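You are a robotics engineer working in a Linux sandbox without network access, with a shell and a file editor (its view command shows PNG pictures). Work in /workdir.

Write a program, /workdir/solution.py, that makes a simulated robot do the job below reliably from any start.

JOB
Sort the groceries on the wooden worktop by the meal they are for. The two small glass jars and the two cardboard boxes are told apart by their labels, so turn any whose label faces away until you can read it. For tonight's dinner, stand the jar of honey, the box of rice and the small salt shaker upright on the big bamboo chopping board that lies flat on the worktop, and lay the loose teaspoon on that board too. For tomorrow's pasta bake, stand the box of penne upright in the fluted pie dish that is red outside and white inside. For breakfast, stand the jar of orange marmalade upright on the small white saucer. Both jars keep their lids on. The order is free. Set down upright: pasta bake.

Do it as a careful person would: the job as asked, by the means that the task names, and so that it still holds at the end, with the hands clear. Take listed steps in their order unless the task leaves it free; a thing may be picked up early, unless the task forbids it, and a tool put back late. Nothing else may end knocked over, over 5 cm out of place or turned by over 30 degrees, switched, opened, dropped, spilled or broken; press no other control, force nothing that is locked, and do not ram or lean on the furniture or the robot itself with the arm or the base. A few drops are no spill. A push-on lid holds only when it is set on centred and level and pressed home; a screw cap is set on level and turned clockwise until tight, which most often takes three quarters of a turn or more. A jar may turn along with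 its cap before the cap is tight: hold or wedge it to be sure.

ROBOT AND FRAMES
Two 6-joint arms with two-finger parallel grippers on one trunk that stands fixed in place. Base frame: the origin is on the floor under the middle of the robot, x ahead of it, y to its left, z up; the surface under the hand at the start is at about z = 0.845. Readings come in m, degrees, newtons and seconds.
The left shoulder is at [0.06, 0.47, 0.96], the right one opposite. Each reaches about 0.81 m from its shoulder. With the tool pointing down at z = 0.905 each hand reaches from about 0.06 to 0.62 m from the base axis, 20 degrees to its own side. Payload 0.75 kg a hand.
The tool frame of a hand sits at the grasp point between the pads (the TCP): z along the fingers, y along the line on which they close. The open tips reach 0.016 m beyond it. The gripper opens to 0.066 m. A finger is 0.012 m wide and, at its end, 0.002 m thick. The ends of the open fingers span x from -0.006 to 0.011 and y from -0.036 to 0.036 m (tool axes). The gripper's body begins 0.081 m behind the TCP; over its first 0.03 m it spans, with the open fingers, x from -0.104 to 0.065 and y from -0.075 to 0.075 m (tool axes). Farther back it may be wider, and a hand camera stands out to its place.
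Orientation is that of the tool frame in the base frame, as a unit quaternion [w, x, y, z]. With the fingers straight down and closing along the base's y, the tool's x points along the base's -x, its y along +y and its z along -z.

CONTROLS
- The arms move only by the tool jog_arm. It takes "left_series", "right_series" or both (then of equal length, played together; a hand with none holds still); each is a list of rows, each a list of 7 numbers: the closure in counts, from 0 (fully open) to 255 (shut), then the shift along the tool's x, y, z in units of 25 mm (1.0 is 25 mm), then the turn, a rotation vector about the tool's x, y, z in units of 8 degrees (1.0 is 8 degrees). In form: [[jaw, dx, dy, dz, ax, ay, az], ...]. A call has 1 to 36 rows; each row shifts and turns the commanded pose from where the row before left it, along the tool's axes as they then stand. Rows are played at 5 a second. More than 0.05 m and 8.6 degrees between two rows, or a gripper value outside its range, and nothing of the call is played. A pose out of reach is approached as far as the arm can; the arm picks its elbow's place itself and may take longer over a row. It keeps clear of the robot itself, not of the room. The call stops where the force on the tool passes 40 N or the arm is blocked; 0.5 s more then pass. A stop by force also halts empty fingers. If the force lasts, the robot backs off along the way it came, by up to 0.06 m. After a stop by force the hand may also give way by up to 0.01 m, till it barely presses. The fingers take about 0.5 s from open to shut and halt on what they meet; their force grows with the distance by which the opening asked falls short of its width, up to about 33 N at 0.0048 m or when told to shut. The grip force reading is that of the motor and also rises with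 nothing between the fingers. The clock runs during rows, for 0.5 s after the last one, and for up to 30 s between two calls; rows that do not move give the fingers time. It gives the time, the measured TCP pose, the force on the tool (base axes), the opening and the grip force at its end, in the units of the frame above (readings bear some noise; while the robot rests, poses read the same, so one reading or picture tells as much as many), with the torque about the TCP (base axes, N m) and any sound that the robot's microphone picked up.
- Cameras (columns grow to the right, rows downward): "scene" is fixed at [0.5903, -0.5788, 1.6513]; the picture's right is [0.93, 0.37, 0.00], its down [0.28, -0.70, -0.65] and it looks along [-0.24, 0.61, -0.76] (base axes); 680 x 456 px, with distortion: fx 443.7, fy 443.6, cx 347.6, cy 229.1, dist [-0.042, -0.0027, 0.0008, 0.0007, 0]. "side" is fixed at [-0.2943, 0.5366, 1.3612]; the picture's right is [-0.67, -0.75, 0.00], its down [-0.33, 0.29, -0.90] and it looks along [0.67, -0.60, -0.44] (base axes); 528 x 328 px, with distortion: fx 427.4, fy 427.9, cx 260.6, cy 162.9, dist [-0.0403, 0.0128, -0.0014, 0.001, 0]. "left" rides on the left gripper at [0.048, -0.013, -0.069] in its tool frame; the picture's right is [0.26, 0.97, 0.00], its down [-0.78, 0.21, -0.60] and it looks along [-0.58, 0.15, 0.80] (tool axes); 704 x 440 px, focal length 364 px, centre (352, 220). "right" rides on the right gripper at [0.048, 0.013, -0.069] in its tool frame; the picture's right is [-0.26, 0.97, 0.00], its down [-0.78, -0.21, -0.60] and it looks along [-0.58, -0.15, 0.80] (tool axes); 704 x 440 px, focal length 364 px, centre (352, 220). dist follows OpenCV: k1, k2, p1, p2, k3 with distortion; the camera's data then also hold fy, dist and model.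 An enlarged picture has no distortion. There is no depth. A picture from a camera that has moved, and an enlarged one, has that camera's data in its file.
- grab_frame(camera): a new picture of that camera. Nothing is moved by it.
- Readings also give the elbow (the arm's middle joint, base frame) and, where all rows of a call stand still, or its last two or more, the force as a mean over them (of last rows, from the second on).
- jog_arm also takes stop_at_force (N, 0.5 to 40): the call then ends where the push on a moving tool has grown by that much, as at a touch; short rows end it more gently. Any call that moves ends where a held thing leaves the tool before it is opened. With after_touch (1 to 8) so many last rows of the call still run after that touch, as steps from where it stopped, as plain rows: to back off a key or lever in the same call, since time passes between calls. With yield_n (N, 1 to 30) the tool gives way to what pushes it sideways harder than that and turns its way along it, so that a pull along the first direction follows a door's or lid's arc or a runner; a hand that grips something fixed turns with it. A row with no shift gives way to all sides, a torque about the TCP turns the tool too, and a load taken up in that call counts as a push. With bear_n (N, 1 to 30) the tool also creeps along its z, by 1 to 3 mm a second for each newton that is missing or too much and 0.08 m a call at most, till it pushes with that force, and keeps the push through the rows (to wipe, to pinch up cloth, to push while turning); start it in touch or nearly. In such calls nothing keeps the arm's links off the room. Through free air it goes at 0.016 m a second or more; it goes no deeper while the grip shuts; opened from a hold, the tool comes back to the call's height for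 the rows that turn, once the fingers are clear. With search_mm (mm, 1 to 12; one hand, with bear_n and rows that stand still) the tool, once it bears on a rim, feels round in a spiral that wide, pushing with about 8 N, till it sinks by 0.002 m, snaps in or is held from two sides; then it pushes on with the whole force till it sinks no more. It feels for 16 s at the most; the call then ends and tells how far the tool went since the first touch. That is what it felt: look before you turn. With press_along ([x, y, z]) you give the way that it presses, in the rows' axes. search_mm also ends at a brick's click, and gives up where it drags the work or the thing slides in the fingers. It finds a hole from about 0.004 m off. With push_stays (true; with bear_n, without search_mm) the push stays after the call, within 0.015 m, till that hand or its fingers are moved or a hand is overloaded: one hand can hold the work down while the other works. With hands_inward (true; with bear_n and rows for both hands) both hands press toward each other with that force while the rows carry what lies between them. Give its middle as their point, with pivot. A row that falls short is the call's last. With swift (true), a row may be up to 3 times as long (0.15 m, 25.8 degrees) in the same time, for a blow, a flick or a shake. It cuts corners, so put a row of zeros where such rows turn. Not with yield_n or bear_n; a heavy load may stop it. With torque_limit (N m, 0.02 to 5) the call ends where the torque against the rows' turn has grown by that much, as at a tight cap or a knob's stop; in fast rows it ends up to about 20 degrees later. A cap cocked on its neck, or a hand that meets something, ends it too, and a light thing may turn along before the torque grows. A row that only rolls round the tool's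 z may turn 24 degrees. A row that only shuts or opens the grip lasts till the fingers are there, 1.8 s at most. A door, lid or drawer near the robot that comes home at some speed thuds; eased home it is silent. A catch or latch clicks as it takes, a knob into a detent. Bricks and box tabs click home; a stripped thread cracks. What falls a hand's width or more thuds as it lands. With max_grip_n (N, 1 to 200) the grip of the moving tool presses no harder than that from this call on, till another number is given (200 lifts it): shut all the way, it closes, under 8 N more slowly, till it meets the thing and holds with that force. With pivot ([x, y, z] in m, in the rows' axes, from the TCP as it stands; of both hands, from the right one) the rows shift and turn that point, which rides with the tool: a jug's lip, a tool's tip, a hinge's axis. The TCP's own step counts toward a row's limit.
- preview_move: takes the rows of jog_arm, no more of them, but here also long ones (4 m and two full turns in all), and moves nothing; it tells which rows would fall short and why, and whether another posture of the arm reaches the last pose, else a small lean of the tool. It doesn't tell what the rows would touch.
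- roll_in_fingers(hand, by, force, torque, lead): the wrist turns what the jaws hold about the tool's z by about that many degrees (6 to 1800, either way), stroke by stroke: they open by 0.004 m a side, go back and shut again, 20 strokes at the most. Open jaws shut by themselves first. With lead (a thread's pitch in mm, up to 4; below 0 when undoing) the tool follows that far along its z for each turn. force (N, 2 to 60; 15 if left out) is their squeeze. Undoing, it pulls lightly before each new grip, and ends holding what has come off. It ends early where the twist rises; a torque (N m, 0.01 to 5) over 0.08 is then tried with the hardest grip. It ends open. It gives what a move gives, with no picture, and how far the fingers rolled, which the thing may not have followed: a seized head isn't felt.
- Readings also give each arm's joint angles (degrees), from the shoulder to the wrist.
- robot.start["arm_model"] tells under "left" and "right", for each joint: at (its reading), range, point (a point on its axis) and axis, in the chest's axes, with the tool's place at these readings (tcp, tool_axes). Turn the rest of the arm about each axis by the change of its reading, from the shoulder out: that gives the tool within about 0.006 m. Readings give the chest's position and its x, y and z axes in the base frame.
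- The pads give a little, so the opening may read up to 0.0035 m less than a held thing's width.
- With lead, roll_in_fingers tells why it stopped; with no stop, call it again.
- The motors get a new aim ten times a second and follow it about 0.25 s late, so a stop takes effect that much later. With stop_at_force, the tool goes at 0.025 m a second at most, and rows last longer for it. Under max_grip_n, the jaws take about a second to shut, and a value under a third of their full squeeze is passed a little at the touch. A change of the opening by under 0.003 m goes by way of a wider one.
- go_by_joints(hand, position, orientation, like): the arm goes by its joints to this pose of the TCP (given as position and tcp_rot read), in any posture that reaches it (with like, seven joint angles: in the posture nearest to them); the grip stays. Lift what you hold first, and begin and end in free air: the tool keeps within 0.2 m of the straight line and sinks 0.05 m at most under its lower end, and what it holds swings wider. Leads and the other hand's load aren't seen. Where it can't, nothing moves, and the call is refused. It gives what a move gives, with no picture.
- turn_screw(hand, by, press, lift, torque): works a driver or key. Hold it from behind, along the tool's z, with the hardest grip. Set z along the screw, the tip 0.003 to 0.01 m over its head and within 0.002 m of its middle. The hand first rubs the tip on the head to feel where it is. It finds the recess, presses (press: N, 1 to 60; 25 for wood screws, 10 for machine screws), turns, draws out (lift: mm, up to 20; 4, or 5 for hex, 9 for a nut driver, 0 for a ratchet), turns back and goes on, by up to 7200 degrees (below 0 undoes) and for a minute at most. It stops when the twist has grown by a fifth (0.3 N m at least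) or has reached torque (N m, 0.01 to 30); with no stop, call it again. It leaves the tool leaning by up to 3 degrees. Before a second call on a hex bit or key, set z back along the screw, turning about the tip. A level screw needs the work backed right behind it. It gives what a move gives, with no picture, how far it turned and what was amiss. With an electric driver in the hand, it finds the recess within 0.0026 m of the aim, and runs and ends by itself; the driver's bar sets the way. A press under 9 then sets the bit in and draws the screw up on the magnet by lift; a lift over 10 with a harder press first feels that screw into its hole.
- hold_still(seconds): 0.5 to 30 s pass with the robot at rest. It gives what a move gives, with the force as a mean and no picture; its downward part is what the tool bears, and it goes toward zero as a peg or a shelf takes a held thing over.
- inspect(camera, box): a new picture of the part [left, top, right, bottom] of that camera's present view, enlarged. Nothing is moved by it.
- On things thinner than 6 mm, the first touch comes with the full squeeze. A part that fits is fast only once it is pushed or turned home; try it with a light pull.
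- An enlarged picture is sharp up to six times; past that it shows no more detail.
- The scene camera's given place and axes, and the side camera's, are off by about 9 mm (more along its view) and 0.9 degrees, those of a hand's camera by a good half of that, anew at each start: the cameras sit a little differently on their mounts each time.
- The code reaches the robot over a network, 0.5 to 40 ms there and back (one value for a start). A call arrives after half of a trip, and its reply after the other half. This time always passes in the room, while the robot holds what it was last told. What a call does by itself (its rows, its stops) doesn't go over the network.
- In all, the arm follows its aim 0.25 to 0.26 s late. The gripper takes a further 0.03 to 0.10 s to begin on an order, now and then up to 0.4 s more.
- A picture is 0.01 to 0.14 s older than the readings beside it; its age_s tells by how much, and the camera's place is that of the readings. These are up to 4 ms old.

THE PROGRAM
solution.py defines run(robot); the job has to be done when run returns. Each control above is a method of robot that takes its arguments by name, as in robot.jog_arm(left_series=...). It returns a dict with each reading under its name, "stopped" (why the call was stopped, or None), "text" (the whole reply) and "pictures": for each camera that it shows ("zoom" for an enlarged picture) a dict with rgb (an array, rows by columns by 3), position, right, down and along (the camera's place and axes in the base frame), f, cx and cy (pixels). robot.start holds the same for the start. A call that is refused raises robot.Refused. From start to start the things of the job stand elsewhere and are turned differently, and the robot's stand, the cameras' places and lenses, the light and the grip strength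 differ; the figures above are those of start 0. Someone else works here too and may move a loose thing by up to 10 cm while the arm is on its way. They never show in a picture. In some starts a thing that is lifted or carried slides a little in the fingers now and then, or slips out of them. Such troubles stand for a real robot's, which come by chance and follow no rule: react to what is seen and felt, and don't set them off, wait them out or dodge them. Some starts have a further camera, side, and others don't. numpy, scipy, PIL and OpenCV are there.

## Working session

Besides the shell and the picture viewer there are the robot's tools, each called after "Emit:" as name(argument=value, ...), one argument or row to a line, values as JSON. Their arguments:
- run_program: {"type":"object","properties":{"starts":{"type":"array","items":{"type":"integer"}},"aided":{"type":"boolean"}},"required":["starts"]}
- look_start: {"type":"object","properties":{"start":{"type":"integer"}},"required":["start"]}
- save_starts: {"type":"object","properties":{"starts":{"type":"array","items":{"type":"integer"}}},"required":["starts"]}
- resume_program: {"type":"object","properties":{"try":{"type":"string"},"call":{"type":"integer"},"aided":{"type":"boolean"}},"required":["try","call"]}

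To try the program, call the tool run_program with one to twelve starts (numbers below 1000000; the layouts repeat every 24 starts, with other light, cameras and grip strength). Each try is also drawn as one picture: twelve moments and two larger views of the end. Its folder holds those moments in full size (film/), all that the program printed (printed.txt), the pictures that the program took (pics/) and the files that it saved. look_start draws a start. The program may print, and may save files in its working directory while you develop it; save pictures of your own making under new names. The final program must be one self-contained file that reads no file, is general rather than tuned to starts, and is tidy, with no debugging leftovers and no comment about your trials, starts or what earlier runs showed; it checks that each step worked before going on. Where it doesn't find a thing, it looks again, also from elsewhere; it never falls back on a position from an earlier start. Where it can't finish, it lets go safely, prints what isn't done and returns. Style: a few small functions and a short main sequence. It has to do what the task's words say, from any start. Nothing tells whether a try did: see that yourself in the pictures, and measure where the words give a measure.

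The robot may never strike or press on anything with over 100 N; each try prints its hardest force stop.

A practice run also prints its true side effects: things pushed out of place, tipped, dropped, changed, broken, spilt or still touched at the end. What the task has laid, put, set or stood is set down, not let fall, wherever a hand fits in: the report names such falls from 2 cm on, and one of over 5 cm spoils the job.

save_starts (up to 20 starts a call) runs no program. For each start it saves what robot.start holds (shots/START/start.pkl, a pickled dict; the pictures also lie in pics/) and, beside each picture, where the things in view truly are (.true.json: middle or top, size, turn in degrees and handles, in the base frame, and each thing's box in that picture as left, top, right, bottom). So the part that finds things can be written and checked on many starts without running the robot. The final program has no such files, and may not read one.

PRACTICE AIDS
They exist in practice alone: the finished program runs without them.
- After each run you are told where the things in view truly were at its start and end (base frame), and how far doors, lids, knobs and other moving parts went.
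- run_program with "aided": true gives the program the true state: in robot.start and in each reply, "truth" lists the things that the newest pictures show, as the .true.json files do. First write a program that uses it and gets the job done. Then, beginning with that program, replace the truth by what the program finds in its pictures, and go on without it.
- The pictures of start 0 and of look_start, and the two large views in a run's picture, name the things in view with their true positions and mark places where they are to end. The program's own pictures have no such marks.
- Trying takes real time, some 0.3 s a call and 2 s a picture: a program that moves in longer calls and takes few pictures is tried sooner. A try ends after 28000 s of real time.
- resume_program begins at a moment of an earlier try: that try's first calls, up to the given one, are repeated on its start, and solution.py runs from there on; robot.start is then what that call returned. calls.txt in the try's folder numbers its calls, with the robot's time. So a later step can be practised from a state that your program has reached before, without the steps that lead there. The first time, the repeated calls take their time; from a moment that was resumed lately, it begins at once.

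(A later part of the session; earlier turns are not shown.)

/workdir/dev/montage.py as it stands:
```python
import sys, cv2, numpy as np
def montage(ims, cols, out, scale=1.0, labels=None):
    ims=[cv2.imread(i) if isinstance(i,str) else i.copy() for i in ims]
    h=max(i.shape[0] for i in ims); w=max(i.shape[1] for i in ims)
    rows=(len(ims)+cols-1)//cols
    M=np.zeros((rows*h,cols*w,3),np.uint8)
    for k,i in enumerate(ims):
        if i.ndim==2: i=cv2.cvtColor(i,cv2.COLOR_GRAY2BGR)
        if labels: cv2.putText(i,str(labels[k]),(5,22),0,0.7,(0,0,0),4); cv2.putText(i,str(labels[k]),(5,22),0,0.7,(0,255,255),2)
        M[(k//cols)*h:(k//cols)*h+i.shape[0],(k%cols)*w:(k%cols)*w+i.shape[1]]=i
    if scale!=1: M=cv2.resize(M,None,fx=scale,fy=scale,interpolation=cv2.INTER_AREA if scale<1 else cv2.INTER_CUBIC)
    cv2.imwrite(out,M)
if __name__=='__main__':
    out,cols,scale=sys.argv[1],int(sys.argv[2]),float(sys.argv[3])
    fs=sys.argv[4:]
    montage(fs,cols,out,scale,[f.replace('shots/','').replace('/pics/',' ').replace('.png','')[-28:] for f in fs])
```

View /workdir/view/sc0.jpg

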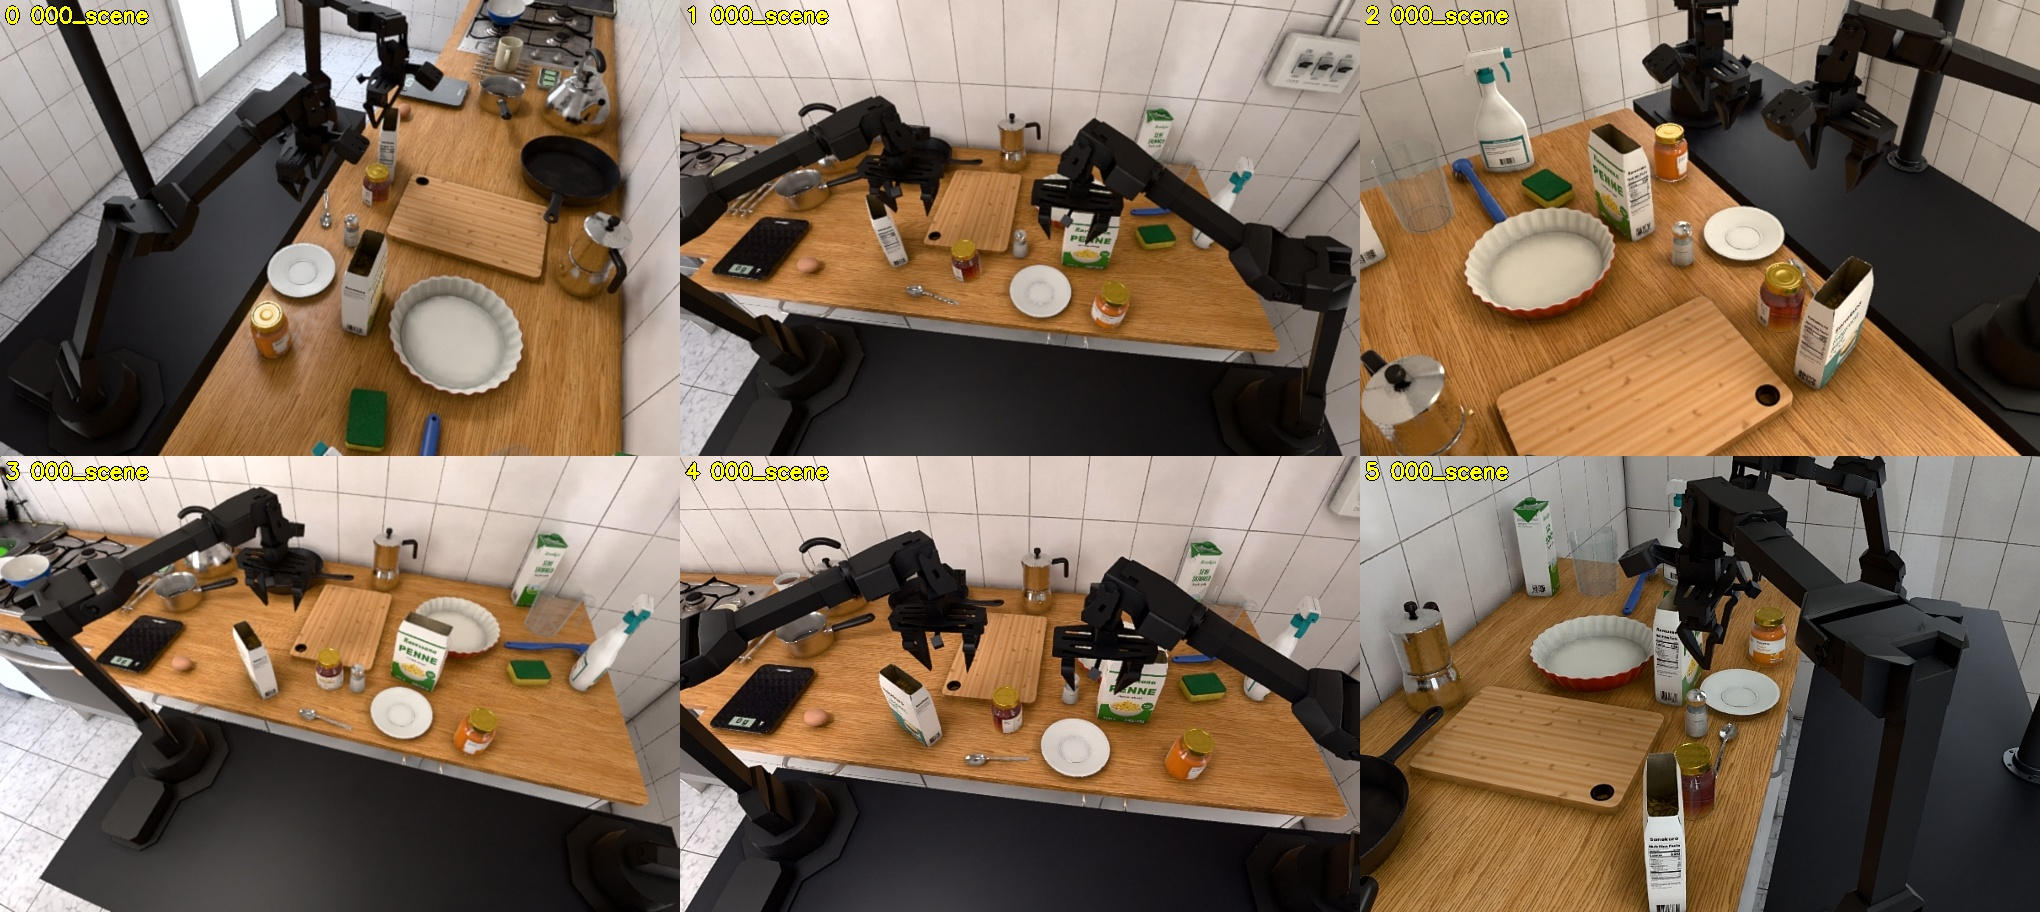

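View /workdir/view/sc1.jpg

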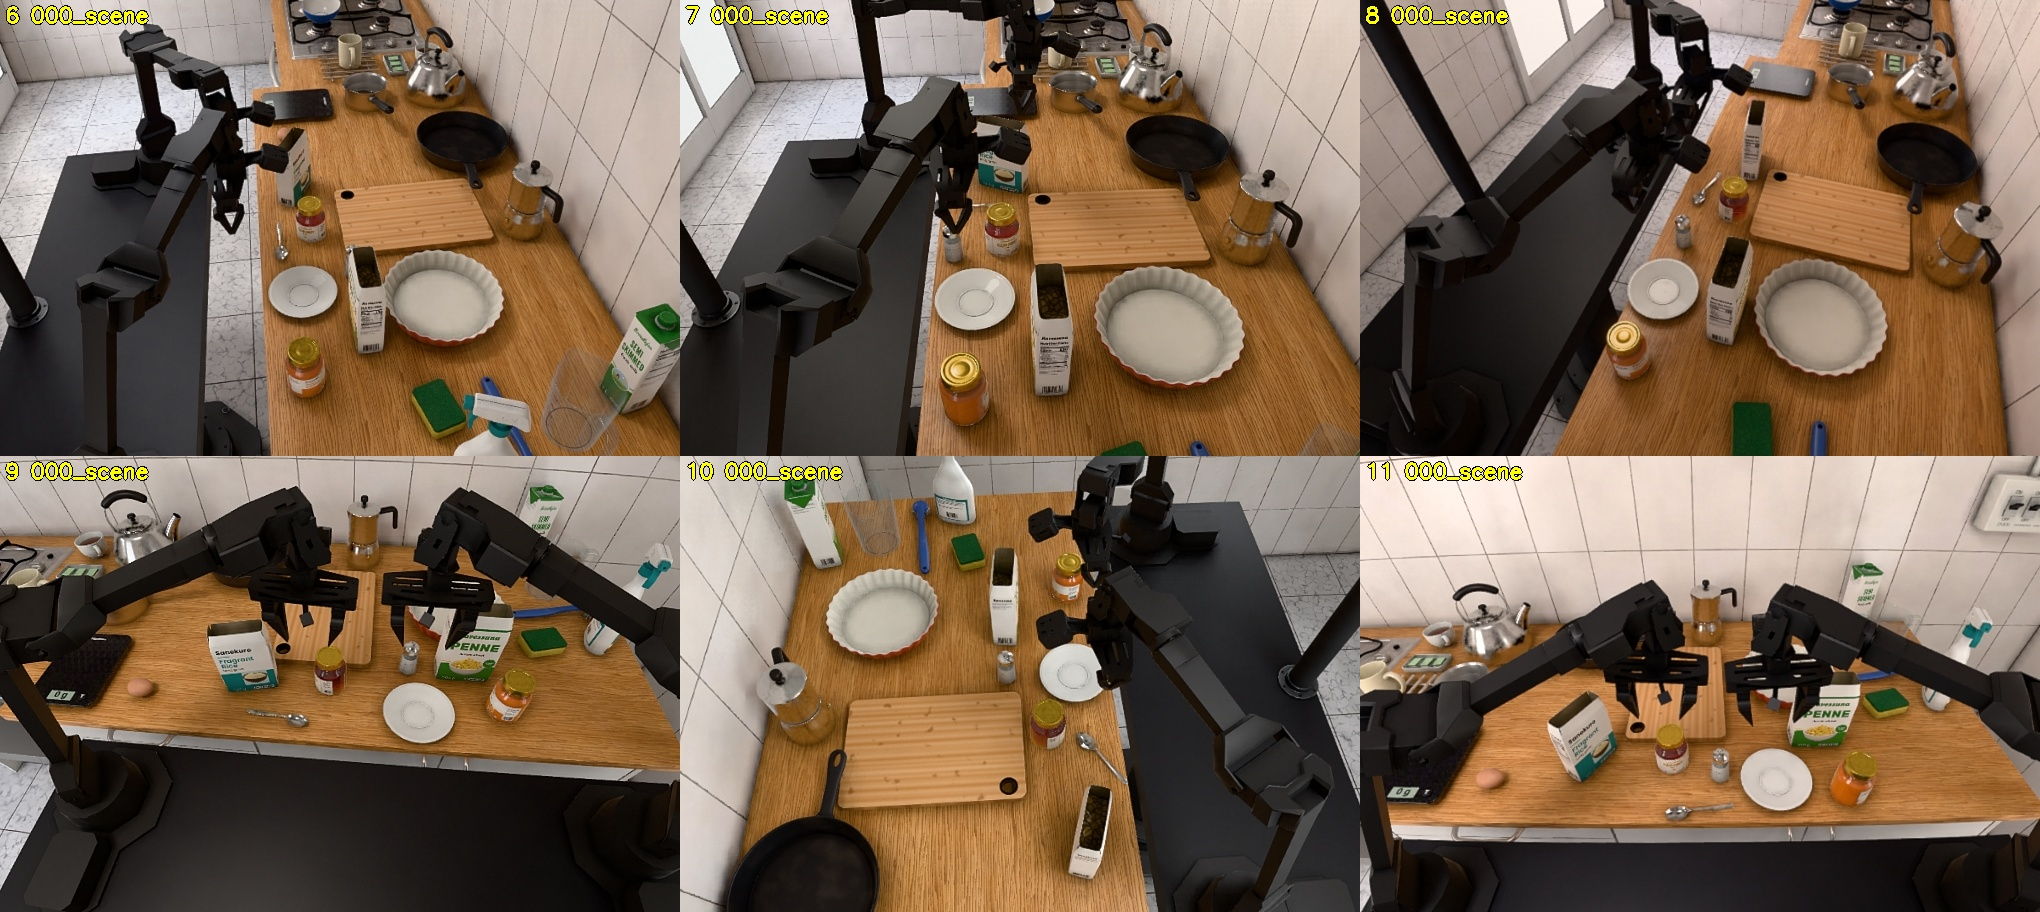

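```bash
cd /workdir; cat > dev/truth.py <<'E'
import json,glob,pickle
def truth(s):
    T={}
    for f in glob.glob(f'/workdir/shots/{s}/pics/*.true.json'):
        for t in json.load(open(f))['things']:
            if t['name']!='lid': T[t['name']]=t
    return T
E
python3 - <<'E'
import sys; sys.path.insert(0,'dev')
from truth import truth
names=['honey jar','orange marmalade jar','fragrant rice box','pasta box','salt shaker','teaspoon','saucer','pie dish','bamboo chopping board']
print(names)
al=set()
for s in range(28):
    T=truth(s)
    print(s,' | '.join('%3d %4d %4d'%(T[n]['centre'][0]*1000,T[n]['centre'][1]*1000,T[n]['yaw']) if n in T else '   ---   ' for n in names))
    for n,t in T.items(): al.add((n,str(t.get('size')),str(t.get('foot_top_z')), str(t['centre']) if n not in names else ''))
for a in sorted(al): print(a)
E
```

```text
['honey jar', 'orange marmalade jar', 'fragrant rice box', 'pasta box', 'salt shaker', 'teaspoon', 'saucer', 'pie dish', 'bamboo chopping board']
0 346  219  -96 | 293 -242  141 | 336  334  -77 | 433 -104   92 | 341   60  -16 | 239  139  -67 | 272  -69   -7 | 622 -107  179 | 590  220  -90
1 343  193  170 | 256 -160  -78 | 389  410 -145 | 420 -110  -90 | 422   65    4 | 258  261   81 | 300    0  -90 | 636  -73 -175 | 590  220  -90
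2 330  200   15 | 268 -247  -83 | 323  305   16 | 426 -155   97 | 390    0 -100 | 246  180 -101 | 266   15   -4 | 610 -110  -90 | 590  220  -90
3 360  200  -90 | 266 -167  -16 | 309  375   48 | 432  -17 -106 | 356  125   66 | 236  174   87 | 300    0  -90 | 640 -110 -180 | 590  220  -90
4 357  111    0 | 285 -281    8 | 312  311   59 | 420 -160  -90 | 447  -33 -180 | 253  115  101 | 300  -50  -90 | 610 -160  -90 | 590  170  -90
5 312  236    2 | 276 -208 -159 | 307  375  109 | 419  -58   87 | 351   67  180 | 295  110  -90 | 300  -50  -90 | 609  -99    4 | 590  170  -90
6 438  147  -29 | 386 -269   46 | 411  312   62 | 520 -160  -90 | 519   -1   -2 | 360  130  -90 | 400  -50  -90 | 691 -122    1 | 690  170  -90
7 349  131   17 | 283 -230  158 | 355  351  155 | 420 -160  -90 | 248  107  115 | 293  261   -9 | 294  -21  -83 | 631 -113  179 | 590  170  -90
8 407  166  -86 | 322 -257   86 | 408  351  -83 | 470 -110  -90 | 322   45  -85 | 322  231 -102 | 325  -94 -101 | 644  -72  177 | 640  220  -90
9 358   87 -173 | 319 -291 -175 | 350  266  -77 | 420 -210  -90 | 416  -86   70 | 260  193 -100 | 289 -106  -94 | 610 -210  -90 | 590  120  -90
10 360  100  -90 | 282 -281  115 | 307  332 -107 | 432 -192  -95 | 437  -45    2 | 254  161  -53 | 291  -39 -175 | 714 -219  -88 | 590  120  -90
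11 354   72  -81 | 273 -298   16 | 359  254  147 | 420 -260  -90 | 317  -32 -113 | 235   10   99 | 300 -150  -90 | 621 -229   -5 | 590   70  -90
12 360  150  -90 | 264 -202  171 | 333  332  -12 | 418 -129   83 | 479   10 -109 | 253  198   53 | 295  -61    0 | 636 -166   91 | 590  170  -90
13 349  192  -83 | 296 -212 -121 | 339  371  -82 | 420 -110  -90 | 422   41  156 | 235  270   91 | 275    1   84 | 610 -110  -90 | 590  220  -90
14 331  168  179 | 261 -299  -96 | 340  301    0 | 437 -175   91 | 373   78  -99 | 260  130  -90 | 300  -50  -90 | 619 -110  -85 | 590  170  -90
15 410  150  -90 | 350 -264  102 | 415  339  -97 | 470 -160  -90 | 407   69  127 | 284  167  -78 | 350  -50  -90 | 647 -104  177 | 640  170  -90
16 349  156  -39 | 309 -307 -142 | 350  290  -90 | 420 -160  -90 | 441  -21  153 | 295   34 -139 | 280 -135 -111 | 610 -160  -90 | 590  170  -90
17 396  209  -27 | 318 -135  -80 | 429  434   82 | 470 -110  -90 | 474   57   51 | 294  189   92 | 350    0  -90 | 669  -87  -85 | 640  220  -90
18 346  217   92 | 324 -170   95 | 414  384 -178 | 445  -46  -90 | 427   56 -149 | 267  328   81 | 300    0  -90 | 631 -103   -4 | 590  220  -90
19 343  176  -15 | 254 -264  128 | 300  341   22 | 421 -111   87 | 314   73   45 | 236  118   73 | 300  -50  -90 | 604 -155  -95 | 590  170  -90
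20 360  150  -90 | 258 -219  153 | 355  386  -10 | 405 -171    4 | 419    9  104 | 268  118 -103 | 300  -50  -90 | 610 -160  -90 | 590  170  -90
21 360  100  -90 | 304 -371 -121 | 351  227 -106 | 420 -210  -90 | 363   15   88 | 268   68  102 | 289 -130   86 | 630 -171 -173 | 590  120  -90
22 362  187    2 | 284 -251  158 | 321  307   57 | 420 -160  -90 | 444   10   25 | 264   78    5 | 281  -77  -12 | 639 -127  180 | 590  170  -90
23 376  139  174 | 312 -189  178 | 336  316   97 | 489 -118   77 | 430   65  -90 | 310  130  -90 | 350  -50  -90 | 679  -98  -86 | 640  170  -90
24 346  219  -96 | 293 -242  141 | 336  334  -77 | 433 -104   93 | 341   60  -16 | 239  139  -67 | 272  -69   -7 | 622 -107  179 | 590  220  -90
25 343  193  170 | 256 -160  -78 | 389  410 -145 | 420 -110  -90 | 422   65    4 | 258  261   81 | 300    0  -90 | 636  -73 -175 | 590  220  -90
26 330  200   15 | 268 -247  -83 | 323  305   16 | 426 -155   97 | 390    0 -100 | 246  180 -101 | 266   15   -4 | 610 -110  -90 | 590  220  -90
27 360  200  -90 | 266 -167  -16 | 309  375   48 | 432  -17 -106 | 356  125   66 | 236  174   87 | 300    0  -90 | 640 -110 -180 | 590  220  -90
('bamboo chopping board', '[0.238, 0.018, 0.36]', '[0.845, 0.863]', '')
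('egg', '[0.056, 0.043, 0.042]', '[0.845, 0.887]', '[0.3, 0.46, 0.866]')
('egg', '[0.056, 0.043, 0.042]', '[0.845, 0.887]', '[0.3, 0.51, 0.866]')
('egg', '[0.056, 0.043, 0.042]', '[0.845, 0.887]', '[0.3, 0.56, 0.866]')
('egg', '[0.056, 0.043, 0.042]', '[0.845, 0.887]', '[0.3, 0.61, 0.866]')
('egg', '[0.056, 0.043, 0.042]', '[0.845, 0.887]', '[0.35, 0.56, 0.866]')
('egg', '[0.056, 0.043, 0.042]', '[0.845, 0.887]', '[0.35, 0.61, 0.866]')
('fragrant rice box', '[0.115, 0.048, 0.17]', '[0.845, 1.015]', '')
('honey jar', '[0.07, 0.07, 0.096]', '[0.845, 0.941]', '')
('orange marmalade jar', '[0.072, 0.072, 0.103]', '[0.845, 0.948]', '')
('pasta box', '[0.122, 0.056, 0.19]', '[0.845, 1.035]', '')
('pie dish', '[0.252, 0.254, 0.045]', '[0.845, 0.89]', '')
('salt shaker', '[0.042, 0.042, 0.088]', '[0.845, 0.933]', '')
('saucer', '[0.15, 0.148, 0.02]', '[0.845, 0.865]', '')
('sponge', 'None', 'None', '[0.52, -0.32, 0.861]')
('sponge', 'None', 'None', '[0.52, -0.37, 0.861]')
('spray bottle', '[0.111, 0.058, 0.27]', '[0.845, 1.115]', '[0.55, -0.47, 0.98]')
('spray bottle trigger', 'None', 'None', '[0.516, -0.457, 1.07]')
('teaspoon', '[0.14, 0.029, 0.014]', '[0.845, 0.859]', '')
```

```bash
cd /workdir; cat > solution.py <<'E'
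import numpy as np, pickle, time
from scipy.spatial.transform import Rotation as Rot
def R_of(q): return Rot.from_quat([q[1],q[2],q[3],q[0]]).as_matrix()
DOWN=np.diag([-1.,1,-1])
def run(robot):
    log=[]
    def call(name,**k):
        t=time.time()
        r=getattr(robot,name)(**k); log.append((name,k,r))
        print('==',name,'%.1fs'%(time.time()-t),list(r.get('pictures',{})),r['stopped'],r.get('time_s'),r.get('left_position'),r.get('left_tcp_rot'),r.get('right_position'),r.get('right_tcp_rot'),r.get('right_ft_force'))
        return r
    print([m for m in dir(robot) if not m.startswith('_')])
    log.append(('start',{},robot.start))
    r=call('jog_arm',right_series=[[0,0,0,0,0,0,0]]*2); print(r['text'], list(r))
    r=call('jog_arm',right_series=[[0,0,0,0,0,0,0]]*2)
    r=call('jog_arm',right_series=[[0,0,0,-1,0,0,0]]*2,left_series=[[0,0,0,-1,0,0,0]]*2)
    r=call('jog_arm',right_series=[[0,0,-1,0,0,0,0]]*8,left_series=[[0,0.3,0.5,-0.2,0,0,0]]*8)
    for i in range(6): r=call('jog_arm',right_series=[[0,0,0.04,0,0,0,0]])
    for i in range(6): r=call('jog_arm',right_series=[[0,0,-0.04,0,0,0,0]])
    for i in range(6): r=call('jog_arm',right_series=[[0,0.04,0,0,0,0,0]])
    for i in range(6): r=call('jog_arm',right_series=[[0,0,0,-0.08,0,0,0]])
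    for i in range(6): r=call('jog_arm',right_series=[[0,0,0,0.08,0,0,0]])
    r=call('grab_frame',camera='right'); print(r['text'],list(r), r.get('truth'))
    r=call('preview_move',right_series=[[0,-20,0,0,0,0,0]]); print(r['text'],list(r))
    r=call('hold_still',seconds=0.5); print(r['text'],list(r))
    r=call('go_by_joints',hand='right',position=[0.25,-0.5,1.2],orientation=[0,0,1,0]); print(r['text'],list(r))
    r=call('go_by_joints',hand='left',position=[0.25,0.5,1.2],orientation=[0,0,1,0])
    r=call('grab_frame',camera='scene')
    r=call('inspect',camera='scene',box=[230,150,450,370]); print(r['text'],{a:(b if a!='rgb' else b.shape) for a,b in r['pictures']['zoom'].items()})
    r=call('inspect',camera='side',box=[130,170,250,260]); print(r['text'],{a:(b if a!='rgb' else b.shape) for a,b in r['pictures']['zoom'].items()})
    r=call('inspect',camera='right',box=[176,0,528,220]); print(r['text'],{a:(b if a!='rgb' else b.shape) for a,b in r['pictures']['zoom'].items()})
    for j in (0,128,255):
        r=call('jog_arm',right_series=[[j,0,0,0,0,0,0]]*2,left_series=[[j,0,0,0,0,0,0]]*2); print(r['right_gripper_width'],r['right_grip_force'])
        r=call('grab_frame',camera='right'); r=call('grab_frame',camera='left')
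    pickle.dump(log,open('log.pkl','wb'))
E
```

```text
(no output)
```

Emit:
run_program(
  starts=[0],
  aided=true,
)

```text
start 0: the program ran to its end; ended at 35 s after 52 calls; force stops 0; side effects: none; picture: runs/003_start0/film.png
truly, at the start (base frame, m): honey jar middle [0.346, 0.219, 0.893], turned -96.0 degrees; bamboo chopping board middle [0.59, 0.22, 0.854], turned -90.0 degrees; fragrant rice box middle [0.336, 0.334, 0.93], turned -77.0 degrees; salt shaker middle [0.341, 0.06, 0.889], turned -16.0 degrees; teaspoon middle [0.239, 0.139, 0.852], turned -67.0 degrees; pasta box middle [0.433, -0.104, 0.94], turned 92.0 degrees; pie dish middle [0.622, -0.107, 0.867], turned 179.0 degrees; orange marmalade jar middle [0.293, -0.242, 0.896], turned 141.0 degrees; saucer middle [0.272, -0.069, 0.855], turned -7.0 degrees; lid middle [0.346, 0.219, 0.937], turned -96.0 degrees; lid middle [0.293, -0.242, 0.944], turned 141.0 degrees; sponge middle [0.52, -0.32, 0.861]; egg middle [0.3, 0.61, 0.866], turned -90.0 degrees
truly, at the end (base frame, m): honey jar middle [0.346, 0.219, 0.893], turned -96.0 degrees; bamboo chopping board middle [0.59, 0.22, 0.854], turned -90.0 degrees; fragrant rice box middle [0.336, 0.334, 0.93], turned -77.0 degrees; salt shaker middle [0.341, 0.06, 0.889], turned -16.0 degrees; teaspoon middle [0.239, 0.139, 0.852], turned -67.0 degrees; pasta box middle [0.433, -0.104, 0.94], turned 92.0 degrees; pie dish middle [0.622, -0.107, 0.867], turned 179.0 degrees; orange marmalade jar middle [0.293, -0.242, 0.896], turned 141.0 degrees; saucer middle [0.272, -0.069, 0.855], turned -7.0 degrees; spray bottle trigger middle [0.515, -0.458, 1.07], turned to -0.0 degrees (shut 0.0, open 20.0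); egg middle [0.3, 0.61, 0.866], turned -90.0 degrees; lid middle [0.293, -0.242, 0.944], turned 141.0 degrees; lid middle [0.346, 0.219, 0.937], turned -96.0 degrees; spray bottle middle [0.55, -0.47, 0.98], turned -20.0 degrees; kitchen scale tare button middle [0.264, 0.735, 0.864], slid to -0.0 (shut 0.0, open 0.002)
truly, parts that move: spray bottle trigger turns from 0 (shut) to 20 (open) degrees: -0 at the start, -0 to -0 on the way, -0 at the end; kitchen scale tare button slides from 0 (shut) to 2 (open) mm: -0 at the start, -0 to -0 on the way, -0 at the end
eft_ft_force', 'left_ft_torque', 'left_gripper_width', 'left_grip_force', 'left_joint angles', 'left_elbow', 'right_position', 'right_tcp_rot', 'right_ft_force', 'right_ft_torque', 'right_gripper_width', 'right_grip_force', 'right_joint angles', 'right_elbow', 'chest position', 'chest axes', 'truth', 'pictures']
== go_by_joints 0.8s [] None 31.1 [0.2551, 0.4995, 1.192] [-0.015, -0.001, 1.0, -0.002] [0.2556, -0.5004, 1.1962] [-0.006, 0.0, 1.0, 0.001] [9.9, -0.4, 6.7]
== grab_frame 1.0s ['scene'] None None None None None None None
== inspect 0.6s ['zoom'] None None None None None None None
2.06 times; it has an f, cx and cy of its own {'position': array([ 0.5903, -0.5788,  1.6513]), 'right': array([0.9278, 0.373 , 0.    ]), 'down': array([ 0.2824, -0.7026, -0.6532]), 'along': array([-0.2436,  0.606 , -0.7572]), 'f': 912.6, 'cx': 355.9, 'cy': 163.6, 'age_s': 0.022, 'rgb': (455, 680, 3)}
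== inspect 0.5s ['zoom'] None None None None None None None
3.62 times; it has an f, cx and cy of its own {'position': array([-0.2943,  0.5366,  1.3612]), 'right': array([-0.6666, -0.7454,  0.    ]), 'down': array([-0.3267,  0.2922, -0.8988]), 'along': array([ 0.67  , -0.5992, -0.4383]), 'f': 1549.3, 'cx': 521.5, 'cy': -25.9, 'age_s': 0.018, 'rgb': (328, 528, 3)}
== inspect 0.5s ['zoom'] None None None None None None None
2.00 times; it has an f, cx and cy of its own {'position': array([ 0.2079, -0.4872,  1.2662]), 'right': array([ 0.2553,  0.9669, -0.0016]), 'down': array([ 0.7838, -0.206 ,  0.5858]), 'along': array([ 0.566 , -0.1508, -0.8105]), 'f': 728.5, 'cx': 352.0, 'cy': 440.0, 'age_s': 0.017, 'rgb': (440, 704, 3)}
== jog_arm 0.5s [] None 32.2 [0.255, 0.4998, 1.1923] [-0.015, -0.001, 1.0, -0.002] [0.2555, -0.5004, 1.1961] [-0.006, 0.0, 1.0, 0.001] [9.3, -0.1, 7.6]
0.0662 0.0
== grab_frame 0.5s ['right'] None None None None None None None
== grab_frame 0.7s ['left'] None None None None None None None
== jog_arm 0.6s [] None 33.4 [0.2543, 0.5005, 1.1932] [-0.014, -0.002, 1.0, -0.002] [0.2545, -0.5007, 1.196] [-0.009, 0.001, 1.0, 0.001] [5.6, -2.6, 2.1]
0.0332 0.1
== grab_frame 0.5s ['right'] None None None None None None None
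== grab_frame 0.5s ['left'] None None None None None None None
== jog_arm 0.6s [] None 34.5 [0.2542, 0.5005, 1.1936] [-0.014, -0.002, 1.0, -0.002] [0.2544, -0.5007, 1.1959] [-0.009, 0.001, 1.0, 0.001] [8.6, 0.1, 6.4]
0.0 26.0
== grab_frame 0.5s ['right'] None None None None None None None
== grab_frame 0.5s ['left'] None None None None None None None
```

```bash
cd /workdir; ls runs/003_start0 runs/003_start0/pics; cut -c1-330 runs/003_start0/printed.txt | head -75; python3 dev/montage.py view/a.jpg 3 0.9 runs/003_start0/pics/*.png
```

```text
runs/003_start0:
calls.txt
film
film.png
log.pkl
pics
printed.txt
solution.py

runs/003_start0/pics:
000_left.json
000_left.png
000_right.json
000_right.png
000_scene.json
000_scene.png
000_side.json
000_side.png
040_right.json
040_right.png
046_scene.json
046_scene.png
047_zoom.json
047_zoom.png
048_zoom.json
048_zoom.png
049_zoom.json
049_zoom.png
051_right.json
051_right.png
052_left.json
052_left.png
054_right.json
054_right.png
055_left.json
055_left.png
057_right.json
057_right.png
058_left.json
058_left.png
['Refused', 'start']
== jog_arm 0.7s [] None 1.0 [0.346, 0.2354, 1.0918] [-0.004, 0.001, 1.0, 0.003] [0.2887, -0.0333, 1.0902] [-0.003, 0.0, 1.0, -0.005] [-7.3, -12.8, -9.0]
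time_s: 1.0
left_position: [0.346, 0.2354, 1.0918]
left_tcp_rot: [-0.004, 0.001, 1.0, 0.003]
left_ft_force: [0.1, 0.3, 2.0]
left_mean force: [-0.08, 0.0, 0.54]
left_ft_torque: [0.15, 0.17, -0.01]
left_gripper_width: 0.0661
left_grip_force: 0.0
left_joint angles: [39.4, 2.8, 0.0, 80.6, 0.0, 97.3, 39.2]
left_elbow: [0.1182, 0.4228, 1.2563]
right_position: [0.2887, -0.0333, 1.0902]
right_tcp_rot: [-0.003, 0.0, 1.0, -0.005]
right_ft_force: [-7.3, -12.8, -9.0]
right_mean force: [-5.84, -10.58, -7.76]
right_ft_torque: [0.2, -0.2, -0.06]
right_gripper_width: 0.0662
right_grip_force: 0.1
right_joint angles: [62.4, 34.5, 0.0, 32.6, 0.0, 113.6, 62.3]
right_elbow: [0.1602, -0.2741, 1.1763]
right joints allow a turn about the tool's z of: [110.0, -230.0]
chest position: [0.0001, -0.0001, 0.9599]
chest axes: [[1.0, 0.0, 0.0], [0.0, 1.0, 0.0], [0.0, 0.0, 1.0]] ['stopped', 'text', 'time_s', 'left_position', 'left_tcp_rot', 'left_ft_force', 'left_mean force', 'left_ft_torque', 'left_gripper_width', 'left_grip_force', 'left_joint angles', 'left_elbow', 'right_position', 'right_tcp_rot', 'right_ft_force', 'right_mean force', 
== jog_arm 0.5s [] None 1.9 [0.346, 0.2354, 1.0917] [-0.004, 0.001, 1.0, 0.003] [0.2888, -0.0332, 1.0903] [-0.003, 0.0, 1.0, -0.005] [-6.5, -11.4, -9.1]
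== jog_arm 0.5s [] None 2.6 [0.3437, 0.2359, 1.1179] [-0.001, 0.002, 1.0, 0.001] [0.2873, -0.0361, 1.1162] [0.0, -0.001, 1.0, 0.0] [-5.5, -9.0, -4.4]
== jog_arm 1.3s [] None 4.9 [0.2908, 0.3329, 1.1555] [-0.004, 0.001, 1.0, 0.003] [0.2909, -0.2306, 1.1108] [-0.01, 0.0, 1.0, -0.008] [9.5, 12.6, 8.7]
== jog_arm 0.4s [] None 5.6 [0.2906, 0.3334, 1.1554] [-0.004, 0.001, 1.0, 0.003] [0.2911, -0.2311, 1.1098] [-0.01, 0.0, 1.0, -0.008] [10.6, 11.5, 8.5]
== jog_arm 0.9s [] None 6.3 [0.2906, 0.3334, 1.1551] [-0.005, 0.001, 1.0, 0.003] [0.291, -0.2312, 1.1097] [-0.01, 0.0, 1.0, -0.008] [9.8, 11.9, 8.7]
== jog_arm 0.4s [] None 7.1 [0.2904, 0.3335, 1.155] [-0.005, 0.001, 1.0, 0.003] [0.2909, -0.2312, 1.1098] [-0.01, 0.0, 1.0, -0.008] [5.1, 4.4, 0.0]
== jog_arm 0.5s [] None 7.8 [0.2903, 0.3336, 1.155] [-0.005, 0.001, 1.0, 0.003] [0.2906, -0.2309, 1.1098] [-0.009, 0.0, 1.0, -0.008] [6.4, 5.1, 3.5]
== jog_arm 0.4s [] None 8.5 [0.2902, 0.3337, 1.1549] [-0.005, 0.001, 1.0, 0.003] [0.2903, -0.2305, 1.11] [-0.009, 0.0, 1.0, -0.007] [1.1, -0.6, -6.1]
== jog_arm 0.6s [] None 9.2 [0.2901, 0.3337, 1.1549] [-0.005, 0.001, 1.0, 0.003] [0.2895, -0.2299, 1.1101] [-0.009, 0.0, 1.0, -0.007] [-1.3, -3.4, -7.1]
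== jog_arm 0.5s [] None 10.0 [0.2901, 0.3338, 1.1548] [-0.005, 0.001, 1.0, 0.003] [0.2895, -0.2298, 1.1103] [-0.009, 0.0, 1.0, -0.007] [-0.3, -0.5, -5.2]
== jog_arm 0.4s [] None 10.7 [0.29, 0.3339, 1.1548] [-0.006, 0.0, 1.0, 0.003] [0.2894, -0.23, 1.11] [-0.009, 0.0, 1.0, -0.007] [9.5, 11.2, 8.9]
== jog_arm 0.7s [] None 11.4 [0.2899, 0.334, 1.1548] [-0.006, 0.0, 1.0, 0.003] [0.2893, -0.2301, 1.1099] [-0.009, 0.0, 1.0, -0.007] [9.5, 11.3, 8.9]
== jog_arm 0.4s [] None 12.1 [0.2899, 0.334, 1.1548] [-0.006, 0.0, 1.0, 0.003] [0.2893, -0.2302, 1.1099] [-0.009, 0.0, 1.0, -0.007] [8.6, 10.6, 6.1]
== jog_arm 0.4s [] None 12.9 [0.2898, 0.3341, 1.1548] [-0.006, 0.0, 1.0, 0.003] [0.2896, -0.2316, 1.1095] [-0.01, 0.0, 1.0, -0.008] [10.8, 12.6, 8.4]
== jog_arm 0.4s [] None 13.6 [0.2897, 0.3342, 1.1548] [-0.006, 0.0, 1.0, 0.003] [0.29, -0.2324, 1.1092] [-0.01, 0.0, 1.0, -0.008] [10.7, 12.1, 8.7]
== jog_arm 0.4s [] None 14.3 [0.2896, 0.3342, 1.1548] [-0.006, 0.0, 1.0, 0.003] [0.2899, -0.2325, 1.1091] [-0.01, 0.0, 1.0, -0.008] [9.7, 11.4, 7.7]
== jog_arm 0.4s [] None 15.1 [0.2895, 0.3344, 1.1547] [-0.006, 0.0, 1.0, 0.003] [0.2895, -0.2332, 1.1088] [-0.01, 0.0, 1.0, -0.008] [11.2, 10.3, 9.2]
== jog_arm 0.4s [] None 15.8 [0.2895, 0.3344, 1.1547] [-0.006, 0.0, 1.0, 0.003] [0.2891, -0.2336, 1.1085] [-0.01, 0.0, 1.0, -0.008] [11.5, 10.9, 8.2]
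== jog_arm 0.8s [] None 16.5 [0.2894, 0.3345, 1.1548] [-0.006, 0.0, 1.0, 0.003] [0.2879, -0.2336, 1.1092] [-0.009, 0.0, 1.0, -0.007] [12.2, 10.0, 7.7]
== jog_arm 0.4s [] None 17.2 [0.2893, 0.3345, 1.1548] [-0.006, 0.0, 1.0, 0.003] [0.2867, -0.2337, 1.1092] [-0.01, 0.0, 1.0, -0.007] [12.3, 11.1, 7.9]
== jog_arm 0.4s [] None 18.1 [0.2892, 0.3346, 1.1548] [-0.006, 0.0, 1.0, 0.003] [0.2855, -0.2339, 1.1091] [-0.01, 0.0, 1.0, -0.008] [11.9, 10.5, 8.1]
== jog_arm 0.4s [] None 18.8 [0.2892, 0.3346, 1.1549] [-0.006, 0.0, 1.0, 0.003] [0.2851, -0.2342, 1.1093] [-0.011, 0.0, 1.0, -0.008] [4.5, 4.0, -3.7]
== jog_arm 0.4s [] None 19.5 [0.2891, 0.3347, 1.1549] [-0.006, 0.0, 1.0, 0.003] [0.2846, -0.2343, 1.1106] [-0.011, 0.0, 1.0, -0.008] [-0.4, -0.7, -8.7]
== jog_arm 0.4s [] None 20.2 [0.289, 0.3347, 1.1549] [-0.006, 0.0, 1.0, 0.003] [0.2845, -0.2345, 1.1119] [-0.011, 0.0, 1.0, -0.008] [1.1, -1.7, -8.4]
== jog_arm 0.4s [] None 21.0 [0.289, 0.3347, 1.155] [-0.006, 0.0, 1.0, 0.003] [0.2839, -0.2349, 1.1139] [-0.01, 0.0, 1.0, -0.009] [0.9, 0.6, -8.1]
== jog_arm 0.8s [] None 21.7 [0.2889, 0.3346, 1.1552] [-0.006, 0.0, 1.0, 0.003] [0.2832, -0.2343, 1.1183] [-0.009, 0.0, 1.0, -0.007] [-0.7, -2.1, -9.1]
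== jog_arm 0.5s [] None 22.4 [0.2889, 0.3346, 1.1552] [-0.006, 0.0, 1.0, 0.003] [0.2834, -0.2344, 1.1214] [-0.009, 0.0, 1.0, -0.006] [-2.3, -1.9, -8.1]
== jog_arm 0.4s [] None 23.1 [0.2888, 0.3347, 1.1553] [-0.006, 0.0, 1.0, 0.003] [0.2835, -0.2342, 1.1216] [-0.008, 0.0, 1.0, -0.006] [3.3, 3.2, 1.6]
== jog_arm 0.6s [] None 23.9 [0.2888, 0.3347, 1.1553] [-0.006, 0.0, 1.0, 0.003] [0.2836, -0.2338, 1.1201] [-0.007, 0.0, 1.0, -0.005] [7.9, 8.3, 8.7]
== jog_arm 0.4s [] None 24.6 [0.2887, 0.3347, 1.1553] [-0.006, 0.0, 1.0, 0.003] [0.284, -0.2335, 1.1185] [-0.007, 0.0, 1.0, -0.004] [7.6, 8.5, 8.8]
== jog_arm 0.4s [] None 25.3 [0.2887, 0.3348, 1.1554] [-0.006, 0.0, 1.0, 0.003] [0.2844, -0.2331, 1.1163] [-0.007, 0.0, 1.0, -0.004] [7.4, 9.2, 8.9]
== jog_arm 0.6s [] None 26.1 [0.2886, 0.3348, 1.1554] [-0.006, 0.0, 1.0, 0.003] [0.284, -0.2333, 1.1132] [-0.008, 0.0, 1.0, -0.006] [8.3, 9.6, 9.0]
== jog_arm 0.9s [] None 26.8 [0.2886, 0.3348, 1.1554] [-0.006, 0.0, 1.0, 0.003] [0.2839, -0.2335, 1.1111] [-0.009, 0.0, 1.0, -0.006] [9.4, 9.5, 9.2]
== grab_frame 0.6s ['right'] None None None None None None None
taken ['stopped', 'text', 'taken', 'truth', 'pictures'] [{'name': 'honey jar', 'centre': [0.346, 0.219, 0.893], 'size': [0.07, 0.07, 0.096], 'yaw': -96.0, 'tilt': 0, 'foot_top_z': [0.845, 0.941]}, {'name': 'bamboo chopping board', 'centre': [0.59, 0.22, 0.854], 'size': [0.238, 0.018, 0.36], 'yaw': -90.0, 'tilt': 90, 'foot_top_z'
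== preview_move 0.2s [] None None None None None None None
right hand would fall short: row 1 (row 1: joint 5 at its end (1 is at the shoulder); short by 0.291 m and 0.0 degrees; no clear posture reaches the last pose from here) ['stopped', 'text', 'right hand would fall short', 'truth', 'pictures']
== hold_still 0.6s [] None 27.9 [0.2885, 0.3349, 1.1555] [-0.006, 0.0, 1.0, 0.003] [0.2838, -0.2336, 1.111] [-0.009, 0.0, 1.0, -0.006] [8.5, 9.5, 7.7]
time_s: 27.9
left_position: [0.2885, 0.3349, 1.1555]
left_tcp_rot: [-0.006, 0.0, 1.0, 0.003]
left_ft_force: [4.6, -3.5, 1.6]
left_mean force: [4.7, -3.12, 1.34]
left_ft_torque: [-0.03, -0.16, 0.04]
left_gripper_width: 0.0661
left_grip_force: 0.0
left_joint angles: [30.6, -14.6, 0.0, 87.2, 0.0, 108.2, 30.5]
left_elbow: [0.0433, 0.4782, 1.265]
right_position: [0.2838, -0.2336, 1.111]
right_tcp_rot: [-0.009, 0.0, 1.0, -0.006]
right_ft_force: [8.5, 9.5, 7.7]
```

View /workdir/view/a.jpg

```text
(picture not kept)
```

```bash
cd /workdir; cat > dev/kin.py <<'E'
import numpy as np, pickle, time, cv2
from scipy.spatial.transform import Rotation as Rot
def R_of(q): return Rot.from_quat([q[1],q[2],q[3],q[0]]).as_matrix()
def quat(R): q=Rot.from_matrix(R).as_quat(); return [float(q[3]),*map(float,q[:3])]
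def Rz(a): a=np.radians(a); c,s=np.cos(a),np.sin(a); return np.array([[c,-s,0],[s,c,0],[0,0,1.]])
def Ry(a): a=np.radians(a); c,s=np.cos(a),np.sin(a); return np.array([[c,0,s],[0,1.,0],[-s,0,c]])
SG={'left':-1,'right':1}
UP=np.hypot(.05955,.3); UPA=np.degrees(np.arctan2(.05955,.3)); FORE=.3; HAND=.1997
def shoulder(h): return np.array([.06,-.47*SG[h],.96])
def fk(h,j):
    s=SG[h]; A=Rz(s*j[0]); e=shoulder(h)+A@Ry(j[1]+UPA)[:,2]*UP
    F=A@Ry(j[1]+j[3]); w=e+F[:,2]*FORE; R=F@Rz(s*j[4])@Ry(j[5])@Rz(s*j[6])
    return w+R[:,2]*HAND,R
LO=np.array([-175,-104,-99,2,-175,-105,-175.]);HI=np.array([175,70,99,178,175,126,175.])
def ik(h,p,R):
    s=SG[h]; w=p-R[:,2]*HAND-shoulder(h); d=np.linalg.norm(w)
    if d>UP+FORE-1e-4: return None
    az=np.degrees(np.arctan2(w[1],w[0])); el=np.degrees(np.arctan2(np.hypot(w[0],w[1]),w[2]))
    a=np.degrees(np.arccos((UP**2+d*d-FORE**2)/(2*UP*d))); b=np.degrees(np.arccos((FORE**2+d*d-UP**2)/(2*FORE*d)))
    M=(Rz(az)@Ry(el+b)).T@R
    j5=np.degrees(np.arctan2(M[1,2],M[0,2])); j6=np.degrees(np.arccos(M[2,2])); j7=np.degrees(np.arctan2(M[2,1],-M[2,0]))
    return np.array([s*az,el-a-UPA,0,a+b+UPA,s*j5,j6,s*j7])
def tool(yaw,pitch,roll=0): return Rz(yaw)@Ry(180-pitch)@Rz(roll)
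def project(c,P):
    d=np.asarray(P)-c['position']; z=d@c['along']
    return np.stack([c['cx']+c['f']*(d@c['right'])/z,c['cy']+c['f']*(d@c['down'])/z],-1)
E
cat dev/kin.py > solution.py; cat >> solution.py <<'E'
def run(robot):
    log=[('start',{},robot.start)]
    def call(name,**k):
        r=getattr(robot,name)(**k); log.append((name,k,r)); return r
    rng=np.random.default_rng(1)
    def park(h):
        p=np.array([.22,-.55*SG[h],1.22]);R=tool(-25*SG[h],10)
        call('go_by_joints',hand=h,position=p.tolist(),orientation=quat(R),like=ik(h,p,R).tolist())
    for h in SG: park(h)
    for cam in ('scene','side'):
        if cam not in robot.start['pictures']: continue
        c=call('grab_frame',camera=cam)['pictures'][cam]; H,W=c['rgb'].shape[:2]
        for x in (.32,.6):
            for y in (-.3,-.1,.1,.3):
                P=np.array([x,y,.86]);u,v=project(c,P); w=c['f']*.2/np.linalg.norm(P-c['position']); hh=w*H/W
                u=np.clip(u,w,W-w);v=np.clip(v,hh,H-hh)
                call('inspect',camera=cam,box=[int(u-w),int(v-hh),int(u+w),int(v+hh)])
    for h in SG:
        for roll,n in ((0,22),(180,8)):
            k=0
            while k<n:
                p=np.array([rng.uniform(.22,.55),-SG[h]*rng.uniform(-.02,.33),rng.uniform(1.13,1.25)+.06*(roll>0)])
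                d=p-shoulder(h); az=np.degrees(np.arctan2(d[1],d[0]))
                R=tool(az+(rng.uniform(-60,60) if roll==0 else -SG[h]*rng.uniform(15,60)),rng.uniform(-10,35) if roll==0 else rng.uniform(20,60),roll)
                j=ik(h,p,R)
                if j is None or (j<LO+4).any() or (j>HI-4).any() or j[3]<30: continue
                k+=1
                try: r=call('go_by_joints',hand=h,position=p.tolist(),orientation=quat(R),like=j.tolist())
                except robot.Refused as e: print('refused',e); continue
                if r['stopped']: print(r['stopped'])
                call('grab_frame',camera=h)
        park(h)
    pickle.dump(log,open('log.pkl','wb'))
E
python3 - <<'E'
import sys; sys.path.insert(0,'dev')
from kin import *
from montage import montage
for s in range(28):
    d=pickle.load(open(f'shots/{s}/start.pkl','rb'))
    if s<3:
      for h in SG:
        m=d['arm_model'][h]; p,R=fk(h,m['at']); print(h,(p-d[h+'_position']).round(4),Rot.from_matrix(R.T@R_of(d[h+'_tcp_rot'])).as_rotvec(degrees=True).round(2), (ik(h,p,R)-m['at']).round(2))
    o=[]
    for h in SG:
        c=d['pictures'][h]; R=R_of(d[h+'_tcp_rot']); o+=[c['f'],c['cx'],c['rgb'].shape[:2],(R.T@(c['position']-d[h+'_position'])).round(4),(R.T@c['along']).round(3), 'dist' in c]
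    if s<10: print(s,*o, d['pictures']['scene']['f'],d['pictures']['side']['position'])
ims=[]
for s in range(12):
    im=cv2.imread(f'shots/{s}/pics/000_left.png'); ims.append(im)
montage(ims,4,'view/a.jpg',0.7,list(range(12)))
E
```

```text
left [ 0.     -0.     -0.0001] [ 0.06 -0.02 -0.03] [-0.  0.  0.  0.  0. -0. -0.]
right [-0.0001 -0.      0.0002] [ 0.02 -0.02  0.08] [ 0.  0.  0. -0.  0.  0.  0.]
0 364.3 352.0 (440, 704) [ 0.048  -0.0127 -0.0688] [-0.576  0.154  0.803] False 364.3 352.0 (440, 704) [ 0.0485  0.013  -0.0698] [-0.577 -0.152  0.803] False 443.7 [-0.2943  0.5366  1.3612]
left [-0.0001  0.0001 -0.0001] [-0.08 -0.14  0.  ] [ 0. -0.  0.  0. -0.  0.  0.]
right [-0.      0.0001 -0.    ] [ 0.02 -0.03  0.06] [ 0. -0.  0.  0. -0. -0. -0.]
1 364.3 352.0 (440, 704) [ 0.0481 -0.0124 -0.0691] [-0.576  0.15   0.804] False 364.3 352.0 (440, 704) [ 0.0486  0.0128 -0.0696] [-0.577 -0.154  0.802] False 306.0 [-0.0645  1.2608  1.4255]
left [-0.0002  0.      0.0003] [ 0.08 -0.1  -0.1 ] [-0.  0.  0.  0. -0. -0.  0.]
right [ 0.0001 -0.0001  0.0001] [-0.01 -0.01  0.08] [ 0.  0.  0.  0. -0. -0. -0.]
2 364.3 352.0 (440, 704) [ 0.0482 -0.0126 -0.0693] [-0.576  0.154  0.803] False 364.3 352.0 (440, 704) [ 0.0484  0.0129 -0.0696] [-0.577 -0.152  0.803] False 568.6 [-0.0529  0.7712  1.2236]
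3 364.3 352.0 (440, 704) [ 0.0474 -0.0135 -0.0692] [-0.575  0.153  0.804] False 364.3 352.0 (440, 704) [ 0.0477  0.0118 -0.0697] [-0.576 -0.152  0.803] False 313.3 [-0.487   0.8001  1.4168]
4 364.3 352.0 (440, 704) [ 0.0471 -0.0124 -0.0691] [-0.576  0.154  0.803] False 364.3 352.0 (440, 704) [ 0.0468  0.0132 -0.0702] [-0.576 -0.152  0.804] False 341.9 [ 0.6477 -0.808   1.2939]
5 364.3 352.0 (440, 704) [ 0.0481 -0.0123 -0.0688] [-0.578  0.154  0.801] False 364.3 352.0 (440, 704) [ 0.0486  0.0133 -0.0699] [-0.577 -0.153  0.802] False 593.4 [ 0.4505 -0.7907  1.2832]
6 364.3 352.0 (440, 704) [ 0.048  -0.0133 -0.0689] [-0.576  0.152  0.803] False 364.3 352.0 (440, 704) [ 0.0483  0.0118 -0.0698] [-0.576 -0.155  0.803] False 593.4 [ 0.0058 -0.676   1.2332]
7 364.3 352.0 (440, 704) [ 0.0483 -0.0126 -0.0691] [-0.577  0.151  0.803] False 364.3 352.0 (440, 704) [ 0.0484  0.0131 -0.0697] [-0.576 -0.155  0.803] False 517.8 [-0.7912  1.0513  1.62  ]
8 364.3 352.0 (440, 704) [ 0.0485 -0.013  -0.069 ] [-0.577  0.151  0.803] False 364.3 352.0 (440, 704) [ 0.0487  0.0125 -0.0696] [-0.577 -0.155  0.802] False 440.0 [-0.0648  0.3985  1.6492]
9 364.3 352.0 (440, 704) [ 0.0481 -0.0134 -0.0687] [-0.576  0.154  0.803] False 364.3 352.0 (440, 704) [ 0.0482  0.0118 -0.0697] [-0.576 -0.152  0.803] False 352.2 [ 0.8013 -0.757   1.3872]
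```

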